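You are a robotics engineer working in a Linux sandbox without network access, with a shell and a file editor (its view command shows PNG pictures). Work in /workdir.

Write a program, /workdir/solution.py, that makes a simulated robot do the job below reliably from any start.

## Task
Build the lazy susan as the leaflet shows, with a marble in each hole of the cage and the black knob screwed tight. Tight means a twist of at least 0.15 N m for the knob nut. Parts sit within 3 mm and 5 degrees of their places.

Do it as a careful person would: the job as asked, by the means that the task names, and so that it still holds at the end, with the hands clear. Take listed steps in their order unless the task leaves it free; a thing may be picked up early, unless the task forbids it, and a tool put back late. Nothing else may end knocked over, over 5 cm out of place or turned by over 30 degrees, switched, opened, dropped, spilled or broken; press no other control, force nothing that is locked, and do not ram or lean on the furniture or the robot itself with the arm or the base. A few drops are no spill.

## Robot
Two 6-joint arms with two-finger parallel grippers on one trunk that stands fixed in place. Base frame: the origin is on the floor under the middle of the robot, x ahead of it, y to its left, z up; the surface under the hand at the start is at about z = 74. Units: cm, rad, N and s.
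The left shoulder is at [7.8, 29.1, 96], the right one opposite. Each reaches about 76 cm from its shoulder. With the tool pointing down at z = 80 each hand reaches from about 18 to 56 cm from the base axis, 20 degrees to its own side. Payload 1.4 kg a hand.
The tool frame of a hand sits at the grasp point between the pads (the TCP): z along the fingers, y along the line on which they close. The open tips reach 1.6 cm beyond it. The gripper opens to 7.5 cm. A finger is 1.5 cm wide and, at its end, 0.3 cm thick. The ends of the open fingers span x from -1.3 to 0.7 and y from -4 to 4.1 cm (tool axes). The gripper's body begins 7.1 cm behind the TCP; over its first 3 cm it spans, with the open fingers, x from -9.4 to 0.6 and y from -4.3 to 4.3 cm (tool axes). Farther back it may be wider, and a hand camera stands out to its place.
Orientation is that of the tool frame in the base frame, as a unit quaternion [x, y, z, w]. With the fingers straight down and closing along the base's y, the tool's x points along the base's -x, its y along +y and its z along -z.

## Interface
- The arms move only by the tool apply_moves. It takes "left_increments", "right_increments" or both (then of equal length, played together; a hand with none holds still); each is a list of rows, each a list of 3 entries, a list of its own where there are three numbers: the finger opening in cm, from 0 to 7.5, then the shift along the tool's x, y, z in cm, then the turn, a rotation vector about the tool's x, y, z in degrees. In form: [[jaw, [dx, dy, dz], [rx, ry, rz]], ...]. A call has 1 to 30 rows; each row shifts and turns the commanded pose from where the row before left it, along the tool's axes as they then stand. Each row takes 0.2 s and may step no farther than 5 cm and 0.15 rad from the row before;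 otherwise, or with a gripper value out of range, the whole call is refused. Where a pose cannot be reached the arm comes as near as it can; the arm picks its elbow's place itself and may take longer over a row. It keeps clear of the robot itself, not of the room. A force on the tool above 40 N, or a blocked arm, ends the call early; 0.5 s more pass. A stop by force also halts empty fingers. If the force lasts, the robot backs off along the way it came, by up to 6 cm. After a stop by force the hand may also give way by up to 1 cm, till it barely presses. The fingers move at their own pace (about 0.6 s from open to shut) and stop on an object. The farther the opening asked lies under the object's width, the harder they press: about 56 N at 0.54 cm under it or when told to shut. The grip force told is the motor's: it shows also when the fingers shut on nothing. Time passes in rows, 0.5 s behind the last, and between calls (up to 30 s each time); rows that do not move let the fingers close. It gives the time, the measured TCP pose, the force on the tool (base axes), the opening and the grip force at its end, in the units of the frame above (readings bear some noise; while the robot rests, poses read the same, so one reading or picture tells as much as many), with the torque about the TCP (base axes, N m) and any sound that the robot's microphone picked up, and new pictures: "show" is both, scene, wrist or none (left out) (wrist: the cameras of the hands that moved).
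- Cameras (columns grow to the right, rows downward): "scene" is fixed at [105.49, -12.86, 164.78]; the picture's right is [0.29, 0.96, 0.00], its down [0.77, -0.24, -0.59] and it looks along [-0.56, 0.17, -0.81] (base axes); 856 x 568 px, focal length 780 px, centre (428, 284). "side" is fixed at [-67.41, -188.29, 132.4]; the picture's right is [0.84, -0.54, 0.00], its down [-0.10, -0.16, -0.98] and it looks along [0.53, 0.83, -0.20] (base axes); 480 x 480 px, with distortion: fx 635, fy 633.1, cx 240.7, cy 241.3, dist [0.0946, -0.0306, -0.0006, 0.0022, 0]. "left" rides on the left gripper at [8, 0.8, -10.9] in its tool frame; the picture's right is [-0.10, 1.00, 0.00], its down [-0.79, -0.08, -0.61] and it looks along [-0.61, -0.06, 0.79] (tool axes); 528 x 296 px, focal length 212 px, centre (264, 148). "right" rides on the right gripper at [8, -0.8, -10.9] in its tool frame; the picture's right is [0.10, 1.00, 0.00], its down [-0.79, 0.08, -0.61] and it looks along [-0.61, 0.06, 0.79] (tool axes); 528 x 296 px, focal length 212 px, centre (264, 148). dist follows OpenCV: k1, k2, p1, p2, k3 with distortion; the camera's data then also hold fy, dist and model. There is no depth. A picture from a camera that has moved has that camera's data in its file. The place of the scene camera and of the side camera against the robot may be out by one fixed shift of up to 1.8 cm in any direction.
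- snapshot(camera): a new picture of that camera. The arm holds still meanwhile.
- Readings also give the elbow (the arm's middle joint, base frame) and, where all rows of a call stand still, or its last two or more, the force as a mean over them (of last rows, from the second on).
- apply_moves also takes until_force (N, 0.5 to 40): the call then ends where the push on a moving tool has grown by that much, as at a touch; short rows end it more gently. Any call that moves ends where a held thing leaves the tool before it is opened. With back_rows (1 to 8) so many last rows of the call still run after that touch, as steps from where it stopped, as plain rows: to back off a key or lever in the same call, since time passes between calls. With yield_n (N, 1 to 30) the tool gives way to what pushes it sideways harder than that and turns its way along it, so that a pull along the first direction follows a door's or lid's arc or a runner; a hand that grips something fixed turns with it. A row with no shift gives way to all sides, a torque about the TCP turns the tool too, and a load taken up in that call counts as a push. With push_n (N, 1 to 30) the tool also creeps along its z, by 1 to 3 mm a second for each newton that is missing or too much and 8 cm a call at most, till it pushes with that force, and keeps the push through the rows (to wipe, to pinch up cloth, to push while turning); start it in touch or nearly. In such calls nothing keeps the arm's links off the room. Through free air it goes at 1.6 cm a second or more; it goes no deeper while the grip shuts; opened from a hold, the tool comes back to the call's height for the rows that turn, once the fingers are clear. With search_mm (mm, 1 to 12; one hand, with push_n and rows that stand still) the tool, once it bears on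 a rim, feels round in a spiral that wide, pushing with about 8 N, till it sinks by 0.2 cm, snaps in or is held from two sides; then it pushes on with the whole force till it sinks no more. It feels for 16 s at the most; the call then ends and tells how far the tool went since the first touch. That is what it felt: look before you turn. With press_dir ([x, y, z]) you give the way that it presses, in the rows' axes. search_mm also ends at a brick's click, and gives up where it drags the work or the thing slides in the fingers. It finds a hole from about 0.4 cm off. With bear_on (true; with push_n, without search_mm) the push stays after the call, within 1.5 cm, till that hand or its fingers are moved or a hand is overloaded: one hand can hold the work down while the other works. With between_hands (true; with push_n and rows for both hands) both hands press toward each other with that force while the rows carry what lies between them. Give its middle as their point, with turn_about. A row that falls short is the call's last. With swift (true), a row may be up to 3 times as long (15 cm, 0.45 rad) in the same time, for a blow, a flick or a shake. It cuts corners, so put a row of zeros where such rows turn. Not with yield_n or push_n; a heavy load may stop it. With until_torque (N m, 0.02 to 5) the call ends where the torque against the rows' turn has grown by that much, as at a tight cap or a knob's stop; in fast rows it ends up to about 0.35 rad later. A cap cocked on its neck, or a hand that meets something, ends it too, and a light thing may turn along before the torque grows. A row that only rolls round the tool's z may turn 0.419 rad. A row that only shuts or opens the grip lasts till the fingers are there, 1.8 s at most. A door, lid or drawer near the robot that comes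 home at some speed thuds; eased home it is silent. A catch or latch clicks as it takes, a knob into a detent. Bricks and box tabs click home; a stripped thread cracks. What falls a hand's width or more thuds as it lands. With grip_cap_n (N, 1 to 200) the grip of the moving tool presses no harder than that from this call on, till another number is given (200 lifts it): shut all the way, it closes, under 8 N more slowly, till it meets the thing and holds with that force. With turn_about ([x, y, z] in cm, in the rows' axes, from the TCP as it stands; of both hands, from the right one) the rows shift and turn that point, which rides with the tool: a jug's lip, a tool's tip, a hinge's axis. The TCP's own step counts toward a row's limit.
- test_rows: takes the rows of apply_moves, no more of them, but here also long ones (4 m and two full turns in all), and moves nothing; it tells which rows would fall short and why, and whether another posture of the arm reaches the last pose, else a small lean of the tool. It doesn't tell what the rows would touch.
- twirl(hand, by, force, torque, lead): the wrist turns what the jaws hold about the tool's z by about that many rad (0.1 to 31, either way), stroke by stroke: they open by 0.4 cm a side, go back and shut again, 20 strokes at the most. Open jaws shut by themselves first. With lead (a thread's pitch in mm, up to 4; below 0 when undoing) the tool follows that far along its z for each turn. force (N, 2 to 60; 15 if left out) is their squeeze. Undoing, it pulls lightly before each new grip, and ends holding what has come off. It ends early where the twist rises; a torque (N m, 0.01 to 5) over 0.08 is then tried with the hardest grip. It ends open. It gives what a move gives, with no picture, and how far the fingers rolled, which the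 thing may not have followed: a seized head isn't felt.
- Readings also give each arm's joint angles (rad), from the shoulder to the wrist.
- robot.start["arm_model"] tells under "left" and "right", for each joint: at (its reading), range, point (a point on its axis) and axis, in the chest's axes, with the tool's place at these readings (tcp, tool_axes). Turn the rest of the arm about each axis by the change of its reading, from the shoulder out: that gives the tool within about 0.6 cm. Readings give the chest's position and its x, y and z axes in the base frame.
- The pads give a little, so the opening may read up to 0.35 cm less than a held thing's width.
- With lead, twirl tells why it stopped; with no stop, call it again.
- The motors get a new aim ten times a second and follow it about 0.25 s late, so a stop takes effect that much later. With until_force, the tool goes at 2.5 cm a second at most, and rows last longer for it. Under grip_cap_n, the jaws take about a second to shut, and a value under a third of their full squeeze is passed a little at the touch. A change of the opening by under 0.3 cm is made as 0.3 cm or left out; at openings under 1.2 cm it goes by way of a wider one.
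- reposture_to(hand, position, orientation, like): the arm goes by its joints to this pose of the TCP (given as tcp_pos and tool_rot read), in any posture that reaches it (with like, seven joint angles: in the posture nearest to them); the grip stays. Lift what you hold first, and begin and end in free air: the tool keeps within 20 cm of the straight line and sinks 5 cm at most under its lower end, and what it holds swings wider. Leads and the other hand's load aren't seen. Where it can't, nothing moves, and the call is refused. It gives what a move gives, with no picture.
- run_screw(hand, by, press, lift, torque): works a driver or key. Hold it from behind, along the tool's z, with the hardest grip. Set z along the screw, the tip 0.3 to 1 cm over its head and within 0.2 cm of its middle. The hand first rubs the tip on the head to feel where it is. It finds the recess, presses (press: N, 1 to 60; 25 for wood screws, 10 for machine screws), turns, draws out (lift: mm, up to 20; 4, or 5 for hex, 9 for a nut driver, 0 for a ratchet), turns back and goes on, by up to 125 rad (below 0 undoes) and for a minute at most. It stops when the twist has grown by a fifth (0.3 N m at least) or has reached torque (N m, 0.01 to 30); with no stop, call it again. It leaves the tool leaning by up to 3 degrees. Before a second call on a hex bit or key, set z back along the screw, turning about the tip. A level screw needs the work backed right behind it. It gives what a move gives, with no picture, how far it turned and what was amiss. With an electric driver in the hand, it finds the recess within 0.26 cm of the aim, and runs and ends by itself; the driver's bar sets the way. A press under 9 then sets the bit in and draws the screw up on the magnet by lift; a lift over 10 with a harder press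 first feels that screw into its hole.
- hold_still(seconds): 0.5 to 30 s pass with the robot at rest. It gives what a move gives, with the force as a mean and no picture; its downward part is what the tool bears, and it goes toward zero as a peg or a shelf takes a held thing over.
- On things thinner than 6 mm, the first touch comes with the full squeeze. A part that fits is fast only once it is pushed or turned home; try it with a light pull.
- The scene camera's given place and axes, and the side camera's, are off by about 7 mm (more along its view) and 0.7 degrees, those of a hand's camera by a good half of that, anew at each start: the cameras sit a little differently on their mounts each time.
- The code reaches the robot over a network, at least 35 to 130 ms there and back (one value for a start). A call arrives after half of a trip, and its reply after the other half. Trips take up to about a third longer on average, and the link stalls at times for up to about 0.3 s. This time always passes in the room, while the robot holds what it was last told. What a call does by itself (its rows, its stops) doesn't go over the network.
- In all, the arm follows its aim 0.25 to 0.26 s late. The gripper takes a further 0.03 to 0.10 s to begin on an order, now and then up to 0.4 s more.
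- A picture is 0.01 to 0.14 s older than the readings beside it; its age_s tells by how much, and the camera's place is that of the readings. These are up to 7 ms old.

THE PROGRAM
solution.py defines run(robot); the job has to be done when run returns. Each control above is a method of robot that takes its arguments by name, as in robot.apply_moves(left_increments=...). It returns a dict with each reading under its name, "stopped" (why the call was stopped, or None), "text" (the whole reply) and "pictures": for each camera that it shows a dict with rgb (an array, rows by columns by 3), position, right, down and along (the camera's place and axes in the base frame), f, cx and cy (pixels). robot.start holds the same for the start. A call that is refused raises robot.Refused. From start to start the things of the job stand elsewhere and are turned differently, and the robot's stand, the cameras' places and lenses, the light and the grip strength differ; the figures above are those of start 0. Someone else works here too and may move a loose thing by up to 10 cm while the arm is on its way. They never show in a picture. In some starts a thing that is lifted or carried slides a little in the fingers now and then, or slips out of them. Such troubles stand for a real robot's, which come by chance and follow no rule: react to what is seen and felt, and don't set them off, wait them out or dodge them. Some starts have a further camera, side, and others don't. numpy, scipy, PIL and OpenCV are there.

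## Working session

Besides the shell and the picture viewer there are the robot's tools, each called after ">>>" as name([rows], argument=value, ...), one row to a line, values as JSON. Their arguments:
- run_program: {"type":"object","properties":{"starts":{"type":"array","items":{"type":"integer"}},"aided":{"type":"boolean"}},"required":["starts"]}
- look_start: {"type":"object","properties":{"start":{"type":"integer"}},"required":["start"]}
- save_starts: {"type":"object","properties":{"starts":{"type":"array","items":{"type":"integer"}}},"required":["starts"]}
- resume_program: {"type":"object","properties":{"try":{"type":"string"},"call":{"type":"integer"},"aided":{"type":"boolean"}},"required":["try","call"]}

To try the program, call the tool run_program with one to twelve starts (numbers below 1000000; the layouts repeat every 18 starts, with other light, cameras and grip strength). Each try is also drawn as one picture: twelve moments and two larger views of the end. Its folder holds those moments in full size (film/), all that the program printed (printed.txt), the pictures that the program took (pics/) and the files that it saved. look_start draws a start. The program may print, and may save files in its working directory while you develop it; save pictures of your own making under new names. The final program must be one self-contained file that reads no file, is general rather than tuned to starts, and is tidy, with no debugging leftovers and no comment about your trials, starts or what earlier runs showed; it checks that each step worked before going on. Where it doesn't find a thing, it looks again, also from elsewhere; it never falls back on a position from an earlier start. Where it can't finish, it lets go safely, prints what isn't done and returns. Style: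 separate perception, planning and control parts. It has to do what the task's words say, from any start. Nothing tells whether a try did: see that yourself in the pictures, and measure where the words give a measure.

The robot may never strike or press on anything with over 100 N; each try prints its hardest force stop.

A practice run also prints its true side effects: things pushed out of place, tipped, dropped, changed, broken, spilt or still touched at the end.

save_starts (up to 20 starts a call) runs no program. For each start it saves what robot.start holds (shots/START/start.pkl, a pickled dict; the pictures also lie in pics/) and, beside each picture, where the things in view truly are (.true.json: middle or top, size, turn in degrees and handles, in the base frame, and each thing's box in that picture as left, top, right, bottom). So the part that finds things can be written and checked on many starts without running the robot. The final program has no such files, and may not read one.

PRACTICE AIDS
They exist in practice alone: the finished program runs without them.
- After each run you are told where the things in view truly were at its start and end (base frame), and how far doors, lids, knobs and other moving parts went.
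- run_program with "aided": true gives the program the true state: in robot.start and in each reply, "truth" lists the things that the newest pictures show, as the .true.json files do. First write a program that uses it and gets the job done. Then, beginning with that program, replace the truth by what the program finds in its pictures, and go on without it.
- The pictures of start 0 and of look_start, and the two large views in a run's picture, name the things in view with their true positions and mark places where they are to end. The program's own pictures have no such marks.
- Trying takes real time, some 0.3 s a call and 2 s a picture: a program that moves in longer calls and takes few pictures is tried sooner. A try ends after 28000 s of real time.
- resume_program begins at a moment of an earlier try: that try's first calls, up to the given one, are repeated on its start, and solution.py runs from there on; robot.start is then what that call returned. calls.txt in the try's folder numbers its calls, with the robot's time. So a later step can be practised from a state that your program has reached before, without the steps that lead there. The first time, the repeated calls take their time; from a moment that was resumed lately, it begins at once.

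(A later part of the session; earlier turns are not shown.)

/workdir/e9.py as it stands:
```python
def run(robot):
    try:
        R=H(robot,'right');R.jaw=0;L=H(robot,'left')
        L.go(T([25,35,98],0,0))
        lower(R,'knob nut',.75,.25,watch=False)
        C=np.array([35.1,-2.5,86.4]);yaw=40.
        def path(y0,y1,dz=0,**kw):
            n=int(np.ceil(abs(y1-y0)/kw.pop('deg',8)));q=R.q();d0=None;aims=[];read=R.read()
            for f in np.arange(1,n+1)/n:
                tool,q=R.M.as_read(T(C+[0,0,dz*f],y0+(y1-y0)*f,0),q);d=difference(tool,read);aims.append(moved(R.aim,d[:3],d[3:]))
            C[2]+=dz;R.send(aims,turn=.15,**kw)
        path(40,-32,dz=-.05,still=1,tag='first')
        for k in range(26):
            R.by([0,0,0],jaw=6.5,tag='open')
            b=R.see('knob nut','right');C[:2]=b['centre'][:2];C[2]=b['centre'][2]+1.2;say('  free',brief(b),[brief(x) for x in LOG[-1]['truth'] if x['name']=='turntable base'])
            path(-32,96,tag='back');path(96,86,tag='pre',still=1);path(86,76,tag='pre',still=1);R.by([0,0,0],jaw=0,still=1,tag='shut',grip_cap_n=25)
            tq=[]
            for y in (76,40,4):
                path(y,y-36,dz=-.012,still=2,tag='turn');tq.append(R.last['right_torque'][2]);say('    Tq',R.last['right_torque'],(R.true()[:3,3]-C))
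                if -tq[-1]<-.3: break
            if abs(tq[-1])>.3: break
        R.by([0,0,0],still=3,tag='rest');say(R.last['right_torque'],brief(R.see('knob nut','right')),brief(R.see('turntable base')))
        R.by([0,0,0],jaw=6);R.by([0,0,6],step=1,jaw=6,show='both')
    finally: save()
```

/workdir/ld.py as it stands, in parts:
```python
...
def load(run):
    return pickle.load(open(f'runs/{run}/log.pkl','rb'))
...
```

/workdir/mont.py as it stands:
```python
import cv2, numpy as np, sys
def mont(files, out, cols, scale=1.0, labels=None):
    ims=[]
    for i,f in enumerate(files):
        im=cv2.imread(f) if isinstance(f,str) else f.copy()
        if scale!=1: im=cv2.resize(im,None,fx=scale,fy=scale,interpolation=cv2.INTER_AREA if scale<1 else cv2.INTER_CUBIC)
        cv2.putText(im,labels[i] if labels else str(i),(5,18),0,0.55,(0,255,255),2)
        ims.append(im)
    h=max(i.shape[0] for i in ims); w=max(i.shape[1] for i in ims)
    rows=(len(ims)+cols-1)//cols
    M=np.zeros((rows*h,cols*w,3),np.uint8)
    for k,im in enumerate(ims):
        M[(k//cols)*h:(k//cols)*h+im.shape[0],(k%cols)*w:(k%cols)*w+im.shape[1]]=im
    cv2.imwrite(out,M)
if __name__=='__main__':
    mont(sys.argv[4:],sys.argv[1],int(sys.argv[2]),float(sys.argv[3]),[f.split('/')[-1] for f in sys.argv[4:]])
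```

```bash
cd /workdir && f=$(ls -d runs/* | tail -1)/say.txt; sed -n 5,30p $f | cut -c1-150; grep free $f | sed 's/turntable //' | cut -c1-110; tail -28 $f | cut -c1-150
```

```text
first t 421.1 p [35.05 -2.43 86.4 ] lag [-0.17  0.08  0.1 ] ql [ 0.08  0.61 -1.07  0.88 -0.64 -2.65] F [2.3, -0.2, 5.1] w 3.42 
open t 422.5 p [35.02 -2.44 86.43] lag [-0.2   0.07  0.13] ql [-0.04  0.67 -1.15  1.04 -0.97 -2.77] F [-2.8, -1.3, 0.3] w 6.52 
  free ('knob nut', [35.1, -2.5, 85.2], 0, 48.0) [('turntable base', [35.1, -2.5, 78.8], 0, 115.0)]
back t 426.5 p [35.26 -2.78 85.9 ] lag [-0.04 -0.21 -0.37] ql [ 0.01  0.81 -0.33  0.32  0.67  1.44] F [4.7, 5.0, 0.0] w 6.52 
pre t 427.7 p [35.36 -2.22 86.45] lag [ 0.22  0.08 -0.32] ql [ 0.07  0.33  0.19 -0.73  0.31 -1.05] F [0.7, 0.7, -1.1] w 6.52 
pre t 429.0 p [35.07 -2.37 86.55] lag [ 0.19  0.21 -0.17] ql [ 0.22  0.25 -0.1  -0.51  0.19 -1.3 ] F [-6.5, -5.8, -1.0] w 6.52 
shut t 431.6 p [35.16 -2.37 86.55] lag [ 0.28  0.21 -0.17] ql [ 0.08  0.45 -0.42 -0.38  0.19 -0.86] F [-5.4, -4.6, 0.4] w 3.46 
turn t 433.6 p [35.25 -2.45 86.49] lag [ 0.43  0.25 -0.06] ql [ 0.16  0.39 -0.68 -0.5   0.41 -1.16] F [-2.5, -1.6, 3.2] w 3.46 
    Tq [-0.02, 0.0, 0.07] [0.15 0.05 0.11]
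turn t 435.7 p [35.24 -2.58 86.44] lag [ 0.57  0.18 -0.  ] ql [ 0.05  0.33 -0.81 -0.6   0.6  -1.26] F [-0.3, -0.1, 6.3] w 3.45 
    Tq [-0.07, -0.12, 0.07] [ 0.14 -0.08  0.07]
turn t 437.7 p [35.08 -2.54 86.43] lag [0.56 0.14 0.06] ql [ 0.07  0.29 -0.87 -0.53  0.78 -1.43] F [5.5, 1.2, 7.4] w 3.45 
    Tq [0.1, -0.27, 0.08] [-0.02 -0.04  0.06]
open t 438.7 p [34.98 -2.6  86.29] lag [ 0.45  0.08 -0.07] ql [ 0.04  0.45 -0.78 -0.31  0.72 -0.88] F [-0.9, -1.9, 1.9] w 6.45 
  free ('knob nut', [35.1, -2.5, 85.1], 0, -60.0) [('turntable base', [35.1, -2.5, 78.8], 0, 115.0)]
back t 442.7 p [34.49 -2.59 85.94] lag [-0.18 -0.01 -0.42] ql [ 0.08  0.9  -0.4   0.28 -0.    1.35] F [5.3, 5.0, -0.5] w 6.45 
pre t 444.0 p [35.71 -2.35 86.55] lag [ 0.44  0.13 -0.18] ql [ 0.05  0.65 -0.64 -0.28  0.67 -1.17] F [-5.9, -5.8, -1.7] w 6.45 
pre t 445.2 p [35.08 -2.53 86.4 ] lag [ 0.42  0.11 -0.09] ql [ 0.11  0.52 -0.67 -0.15  0.78 -1.09] F [-6.2, -5.7, -1.1] w 6.45 
shut t 447.9 p [35.01 -2.56 86.38] lag [ 0.35  0.08 -0.1 ] ql [ 0.13  0.59 -0.74  0.07  0.75 -1.07] F [-1.1, -1.7, 0.2] w 3.45 
turn t 449.9 p [35.04 -2.6  86.33] lag [ 0.29 -0.02 -0.07] ql [ 0.14  0.26 -0.37 -0.16  0.74 -1.2 ] F [6.0, 6.4, 7.2] w 3.44 
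    Tq [-0.24, 0.03, 0.09] [-0.06 -0.1   0.04]
turn t 452.0 p [35.04 -2.55 86.31] lag [ 0.23 -0.06 -0.04] ql [ 0.03  0.66 -1.08  0.62  0.52 -1.09] F [4.8, 4.1, 6.1] w 3.44 
    Tq [-0.06, -0.16, 0.04] [-0.06 -0.05  0.03]
turn t 454.0 p [34.98 -2.45 86.28] lag [ 0.11 -0.01 -0.02] ql [ 0.12  0.68 -1.12  0.65  0.38 -1.79] F [3.0, 2.3, 6.5] w 3.44 
    Tq [0.21, -0.32, 0.06] [-0.12  0.05  0.01]
open t 455.1 p [35.01 -2.44 86.21] lag [ 0.14 -0.   -0.09] ql [ 0.09  0.66 -0.93  0.55  0.45 -0.63] F [0.7, 0.2, 2.1] w 6.54 
  free ('knob nut', [35.1, -2.5, 85.2], 0, 48.0) [('base', [35.1, -2.5, 78.8], 0, 115.0)]
  free ('knob nut', [35.1, -2.5, 85.1], 0, -60.0) [('base', [35.1, -2.5, 78.8], 0, 115.0)]
  free ('knob nut', [35.1, -2.5, 85.1], 0, -168.0) [('base', [35.1, -2.5, 78.8], 0, 115.0)]
  free ('knob nut', [35.1, -2.5, 85.1], 0, 83.0) [('base', [35.1, -2.5, 78.8], 0, 115.0)]
  free ('knob nut', [35.1, -2.5, 85.0], 0, -26.0) [('base', [35.1, -2.5, 78.8], 0, 115.0)]
  free ('knob nut', [35.1, -2.5, 85.0], 0, -134.0) [('base', [35.1, -2.5, 78.8], 0, 115.0)]
  free ('knob nut', [35.1, -2.5, 84.9], 0, 117.0) [('base', [35.1, -2.5, 78.8], 0, 115.0)]
  free ('knob nut', [35.1, -2.5, 84.9], 0, 10.0) [('base', [35.1, -2.5, 78.8], 0, 115.0)]
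  free ('knob nut', [35.1, -2.5, 84.9], 0, -98.0) [('base', [35.1, -2.5, 78.8], 0, 115.0)]
  free ('knob nut', [35.1, -2.5, 84.8], 0, 153.0) [('base', [35.1, -2.5, 78.8], 0, 115.0)]
  free ('knob nut', [35.1, -2.5, 84.8], 0, 44.0) [('base', [35.1, -2.5, 78.8], 0, 115.0)]
  free ('knob nut', [35.1, -2.5, 84.8], 0, -65.0) [('base', [35.1, -2.5, 78.8], 0, 115.0)]
  free ('knob nut', [35.1, -2.5, 84.7], 0, -174.0) [('base', [35.1, -2.5, 78.8], 0, 115.0)]
  free ('knob nut', [35.1, -2.5, 84.7], 0, 77.0) [('base', [35.1, -2.5, 78.8], 0, 115.0)]
  free ('knob nut', [35.0, -2.5, 84.6], 0, -32.0) [('base', [35.0, -2.5, 78.8], 0, 115.0)]
  free ('knob nut', [35.0, -2.5, 84.6], 0, -139.0) [('base', [35.0, -2.5, 78.8], 0, 115.0)]
  free ('knob nut', [35.0, -2.5, 84.6], 0, 112.0) [('base', [35.0, -2.5, 78.8], 0, 115.0)]
  free ('knob nut', [35.0, -2.5, 84.5], 0, 3.0) [('base', [35.0, -2.5, 78.8], 0, 115.0)]
  free ('knob nut', [35.3, -2.2, 84.5], 0, -104.0) [('base', [35.3, -2.2, 78.8], 0, 112.0)]
  free ('knob nut', [35.3, -2.2, 84.5], 0, 148.0) [('base', [35.3, -2.2, 78.8], 0, 112.0)]
turn t 717.6 p [35.08 -2.45 85.64] lag [ 0.68  0.63 -1.26] ql [ 0.41  2.13 -0.65 -2.37  0.57 -0.49] F [5.0, 6.3, -5.3] w 3.37 
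    Tq [-0.06, 0.09, 0.06] [ 0.08  0.05 -0.02]
open t 718.6 p [34.77 -2.81 85.91] lag [ 0.37  0.27 -0.99] ql [ 0.26  1.95 -0.92 -0.78  0.58 -0.41] F [2.8, 2.9, -2.3] w 6.47 
  free ('knob nut', [35.3, -2.2, 84.5], 0, -104.0) [('turntable base', [35.3, -2.2, 78.8], 0, 112.0)]
back t 722.8 p [34.97 -2.22 85.76] lag [ 0.03  0.23 -0.92] ql [ 0.07  2.12 -1.29  0.11 -0.06  1.48] F [5.2, 5.8, -1.8] w 6.47 
pre t 724.0 p [35.34 -2.2  85.76] lag [ 0.06  0.23 -0.86] ql [ 0.16  1.73 -0.83 -0.02 -0.25 -1.16] F [-0.9, -1.5, -2.0] w 6.47 
pre t 725.2 p [35.48 -1.81 85.93] lag [ 0.26  0.62 -0.63] ql [ 0.43  1.45 -1.06 -0.66 -0.01 -0.84] F [-4.6, -3.8, -0.6] w 6.47 
shut t 727.9 p [35.44 -1.84 85.91] lag [ 0.21  0.59 -0.65] ql [ 0.31  1.45 -1.02 -0.63 -0.25 -0.39] F [-5.3, -4.9, 0.9] w 3.35 
turn t 729.9 p [35.61 -2.06 85.85] lag [ 0.52  0.73 -0.49] ql [ 0.26  1.39 -1.43 -0.94 -0.27 -0.81] F [-6.1, -3.7, 2.4] w 3.35 
    Tq [0.13, -0.27, 0.06] [0.31 0.14 0.16]
turn t 732.0 p [35.57 -2.22 85.79] lag [ 0.79  0.71 -0.38] ql [ 0.27  1.46 -1.87 -0.97  0.24 -1.  ] F [5.3, 2.4, 10.1] w 3.35 
    Tq [0.07, -0.28, 0.1] [ 0.27 -0.02  0.12]
turn t 734.0 p [35.42 -2.34 85.71] lag [ 0.92  0.57 -0.33] ql [ 0.19  1.47 -1.88 -0.99  0.63 -1.26] F [3.0, -0.3, 10.6] w 3.35 
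    Tq [-0.07, -0.31, 0.1] [ 0.12 -0.14  0.04]
open t 735.0 p [35.1  -2.5  85.46] lag [ 0.6   0.42 -0.58] ql [ 0.27  1.51 -1.29 -0.82  0.67 -0.36] F [0.5, 0.2, 0.9] w 6.54 
  free ('knob nut', [35.3, -2.2, 84.5], 0, 148.0) [('turntable base', [35.3, -2.2, 78.8], 0, 112.0)]
back t 739.2 p [34.68 -2.26 85.27] lag [-0.04  0.35 -1.  ] ql [ 0.24  2.34 -1.44  0.11 -0.06  1.48] F [5.5, 5.5, -0.7] w 6.54 
pre t 740.4 p [35.74 -2.1  86.05] lag [ 0.42  0.45 -0.67] ql [ 0.31  1.67 -1.21 -0.51  0.59 -0.7 ] F [-2.9, -3.8, 0.2] w 6.54 
pre t 741.6 p [35.43 -2.25 85.77] lag [ 0.55  0.4  -0.6 ] ql [ 0.21  1.37 -0.95 -0.87  0.7  -0.93] F [0.6, 1.8, 2.4] w 6.54 
shut t 744.2 p [35.28 -2.3  85.72] lag [ 0.4   0.36 -0.64] ql [ 0.17  1.54 -1.11 -0.47  0.41 -0.57] F [-1.9, -0.3, 0.5] w 3.35 
turn t 746.3 p [35.2  -2.22 85.7 ] lag [ 0.31  0.34 -0.63] ql [ 0.36  1.49 -1.13 -0.34  0.26 -1.75] F [1.8, 0.9, 2.1] w 3.35 
    Tq [0.01, 0.17, 0.13] [-0.1  -0.02  0.01]
turn t 748.3 p [35.16 -2.33 85.71] lag [ 0.17  0.2  -0.6 ] ql [ 0.48  1.86 -1.73  0.16 -0.18 -5.31] F [5.7, 4.5, 3.7] w 3.43 
    Tq [0.14, -0.12, 0.87] [-0.14 -0.13  0.03]
rest t 749.7 p [35.16 -2.32 85.71] lag [ 0.17  0.21 -0.6 ] ql [ 0.47  1.85 -1.71  0.14 -0.18 -5.09] F [4.8, 3.9, 3.6] w 3.43 
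[0.23, -0.15, 0.79] ('knob nut', [35.3, -2.2, 84.4], 0, 87.0) ('turntable base', [35.3, -2.2, 78.8], 0, 112.0)
 t 751.0 p [35.07 -2.14 85.52] lag [ 0.07  0.4  -0.78] ql [ 0.41  1.9  -1.32 -0.   -0.08 -0.68] F [4.7, 4.3, 0.1] w 6.03 
 t 752.8 p [35.31 -1.79 91.13] lag [ 0.33  0.66 -1.16] ql [ 0.48  1.96 -0.63 -1.42 -0.01 -0.48] F [0.2, 1.1, -3.7] w 6.03 
```

```bash
cd /workdir && f=runs/016_start0/say.txt; grep -B1 -A12 "84.5\], 0, 3.0" $f | cut -c1-200; python3 - <<'EOF'
import pickle,numpy as np
L=pickle.load(open('/workdir/runs/016_start0/log.pkl','rb'))
for e in L:
    x=[l for l in e['text'].split('\n') if not l.startswith(('left_','right_','chest','time','right j','left j'))]
    if x and e['tag']!='snap': print(e['tag'],e['time_s'],x)
print([e for e in L if e['tag']=='snap'][0].keys())
print([e['right_torque'][2] for e in L if e['tag']=='turn'])
EOF
```

```text
open t 701.9 p [34.83 -2.64 85.7 ] lag [ 0.58  0.34 -0.59] ql [ 0.18  1.52 -1.24 -0.75  0.62 -0.66] F [0.1, -1.0, 1.7] w 6.47 
  free ('knob nut', [35.0, -2.5, 84.5], 0, 3.0) [('turntable base', [35.0, -2.5, 78.8], 0, 115.0)]
back t 706.2 p [34.37 -2.62 85.35] lag [-0.06  0.21 -0.93] ql [ 0.06  2.01 -1.06  0.05 -0.26  1.41] F [6.7, 5.6, -1.0] w 6.47 
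pre t 707.4 p [35.28 -2.32 85.99] lag [ 0.23  0.39 -0.65] ql [ 0.25  1.5  -0.96 -0.29  0.03 -1.05] F [-4.9, -5.4, 1.1] w 6.47 
pre t 708.8 p [35.22 -2.38 85.68] lag [ 0.45  0.51 -0.67] ql [ 0.25  1.49 -1.   -0.87  0.22 -1.02] F [-3.6, -2.7, 0.7] w 6.47 
shut t 711.5 p [35.01 -2.6  85.46] lag [ 0.24  0.29 -0.89] ql [ 0.26  1.78 -0.84 -0.5   0.34 -0.7 ] F [-1.5, -0.8, -0.7] w 3.37 
turn t 713.5 p [35.18 -2.46 85.49] lag [ 0.42  0.34 -1.1 ] ql [ 0.21  1.8  -0.56 -1.35  0.26 -1.34] F [-6.1, -6.3, -4.4] w 3.37 
    Tq [0.13, -0.03, 0.04] [ 0.18  0.04 -0.2 ]
turn t 715.5 p [35.17 -2.27 85.55] lag [ 0.6   0.57 -1.23] ql [ 0.43  2.24 -1.07 -1.69  0.61 -0.87] F [8.0, 7.6, -1.6] w 3.37 
    Tq [-0.09, 0.17, 0.09] [ 0.17  0.23 -0.13]
turn t 717.6 p [35.08 -2.45 85.64] lag [ 0.68  0.63 -1.26] ql [ 0.41  2.13 -0.65 -2.37  0.57 -0.49] F [5.0, 6.3, -5.3] w 3.37 
    Tq [-0.06, 0.09, 0.06] [ 0.08  0.05 -0.02]
open t 718.6 p [34.77 -2.81 85.91] lag [ 0.37  0.27 -0.99] ql [ 0.26  1.95 -0.92 -0.78  0.58 -0.41] F [2.8, 2.9, -2.3] w 6.47 
  free ('knob nut', [35.3, -2.2, 84.5], 0, -104.0) [('turntable base', [35.3, -2.2, 78.8], 0, 112.0)]
dict_keys(['stopped', 'text', 'taken', 'truth', 'pictures', 'tag', 'side'])
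[0.07, 0.07, 0.08, 0.09, 0.04, 0.06, 0.07, 0.1, 0.08, 0.07, 0.07, 0.08, 0.06, 0.07, 0.07, 0.06, 0.1, 0.08, 0.1, 0.08, 0.06, 0.11, 0.12, 0.09, 0.1, 0.11, 0.07, 0.09, 0.1, 0.06, 0.08, 0.06, 0.08, 0.08, 0.08, 0.04, 0.09, 0.07, 0.05, 0.03, 0.09, 0.1, 0.1, 0.05, 0.04, 0.1, 0.08, 0.11, 0.09, 0.06, 0.05, 0.04, 0.09, 0.06, 0.06, 0.1, 0.1, 0.13, 0.87]
```

```bash
cd /workdir
python3 - <<'EOF'
import pickle,cv2
from mont import mont
ims=[];lab=[]
for run,sel in (('009_start0',None),('010_start0',None),('011_start0',None)):
    L=pickle.load(open(f'runs/{run}/log.pkl','rb'));prev=''
    for i,e in enumerate(L):
        if e['tag']!='snap': prev=e['tag']
        for cam,p in (e.get('pictures') or {}).items():
            if cam in('left','right') and ((cam!=e['side'] and prev.startswith('hover')) or (run[2]=='9' and e['tag'] in('hover bush','hover2','off bush')) or (e['tag']=='cage done' and run[2]=='0' and cam=='right') or (e['tag']=='over hole' and i>100)): ims.append(p['rgb'][:,:,::-1].copy());lab.append(f"{run[:3]} {i} {prev} {cam}")
print(lab)
mont([ims[i] for i in range(len(ims))][:18],'v/a.png',3,1,lab)
EOF
```

```text
['009 10 hover bush right', '009 12 hover bush left', '009 19 hover bush right', '009 21 hover bush left', '009 26 off bush right', '009 51 hover marble cage left', '009 61 hover marble cage left', '009 62 hover2 right', '010 31 cage done right', '010 107 over hole right', '011 23 hover turntable top right', '011 33 hover turntable top right', '011 80 hover thick washer left', '011 90 hover thick washer left', '011 128 hover knob nut left', '011 135 hover knob nut left']
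```

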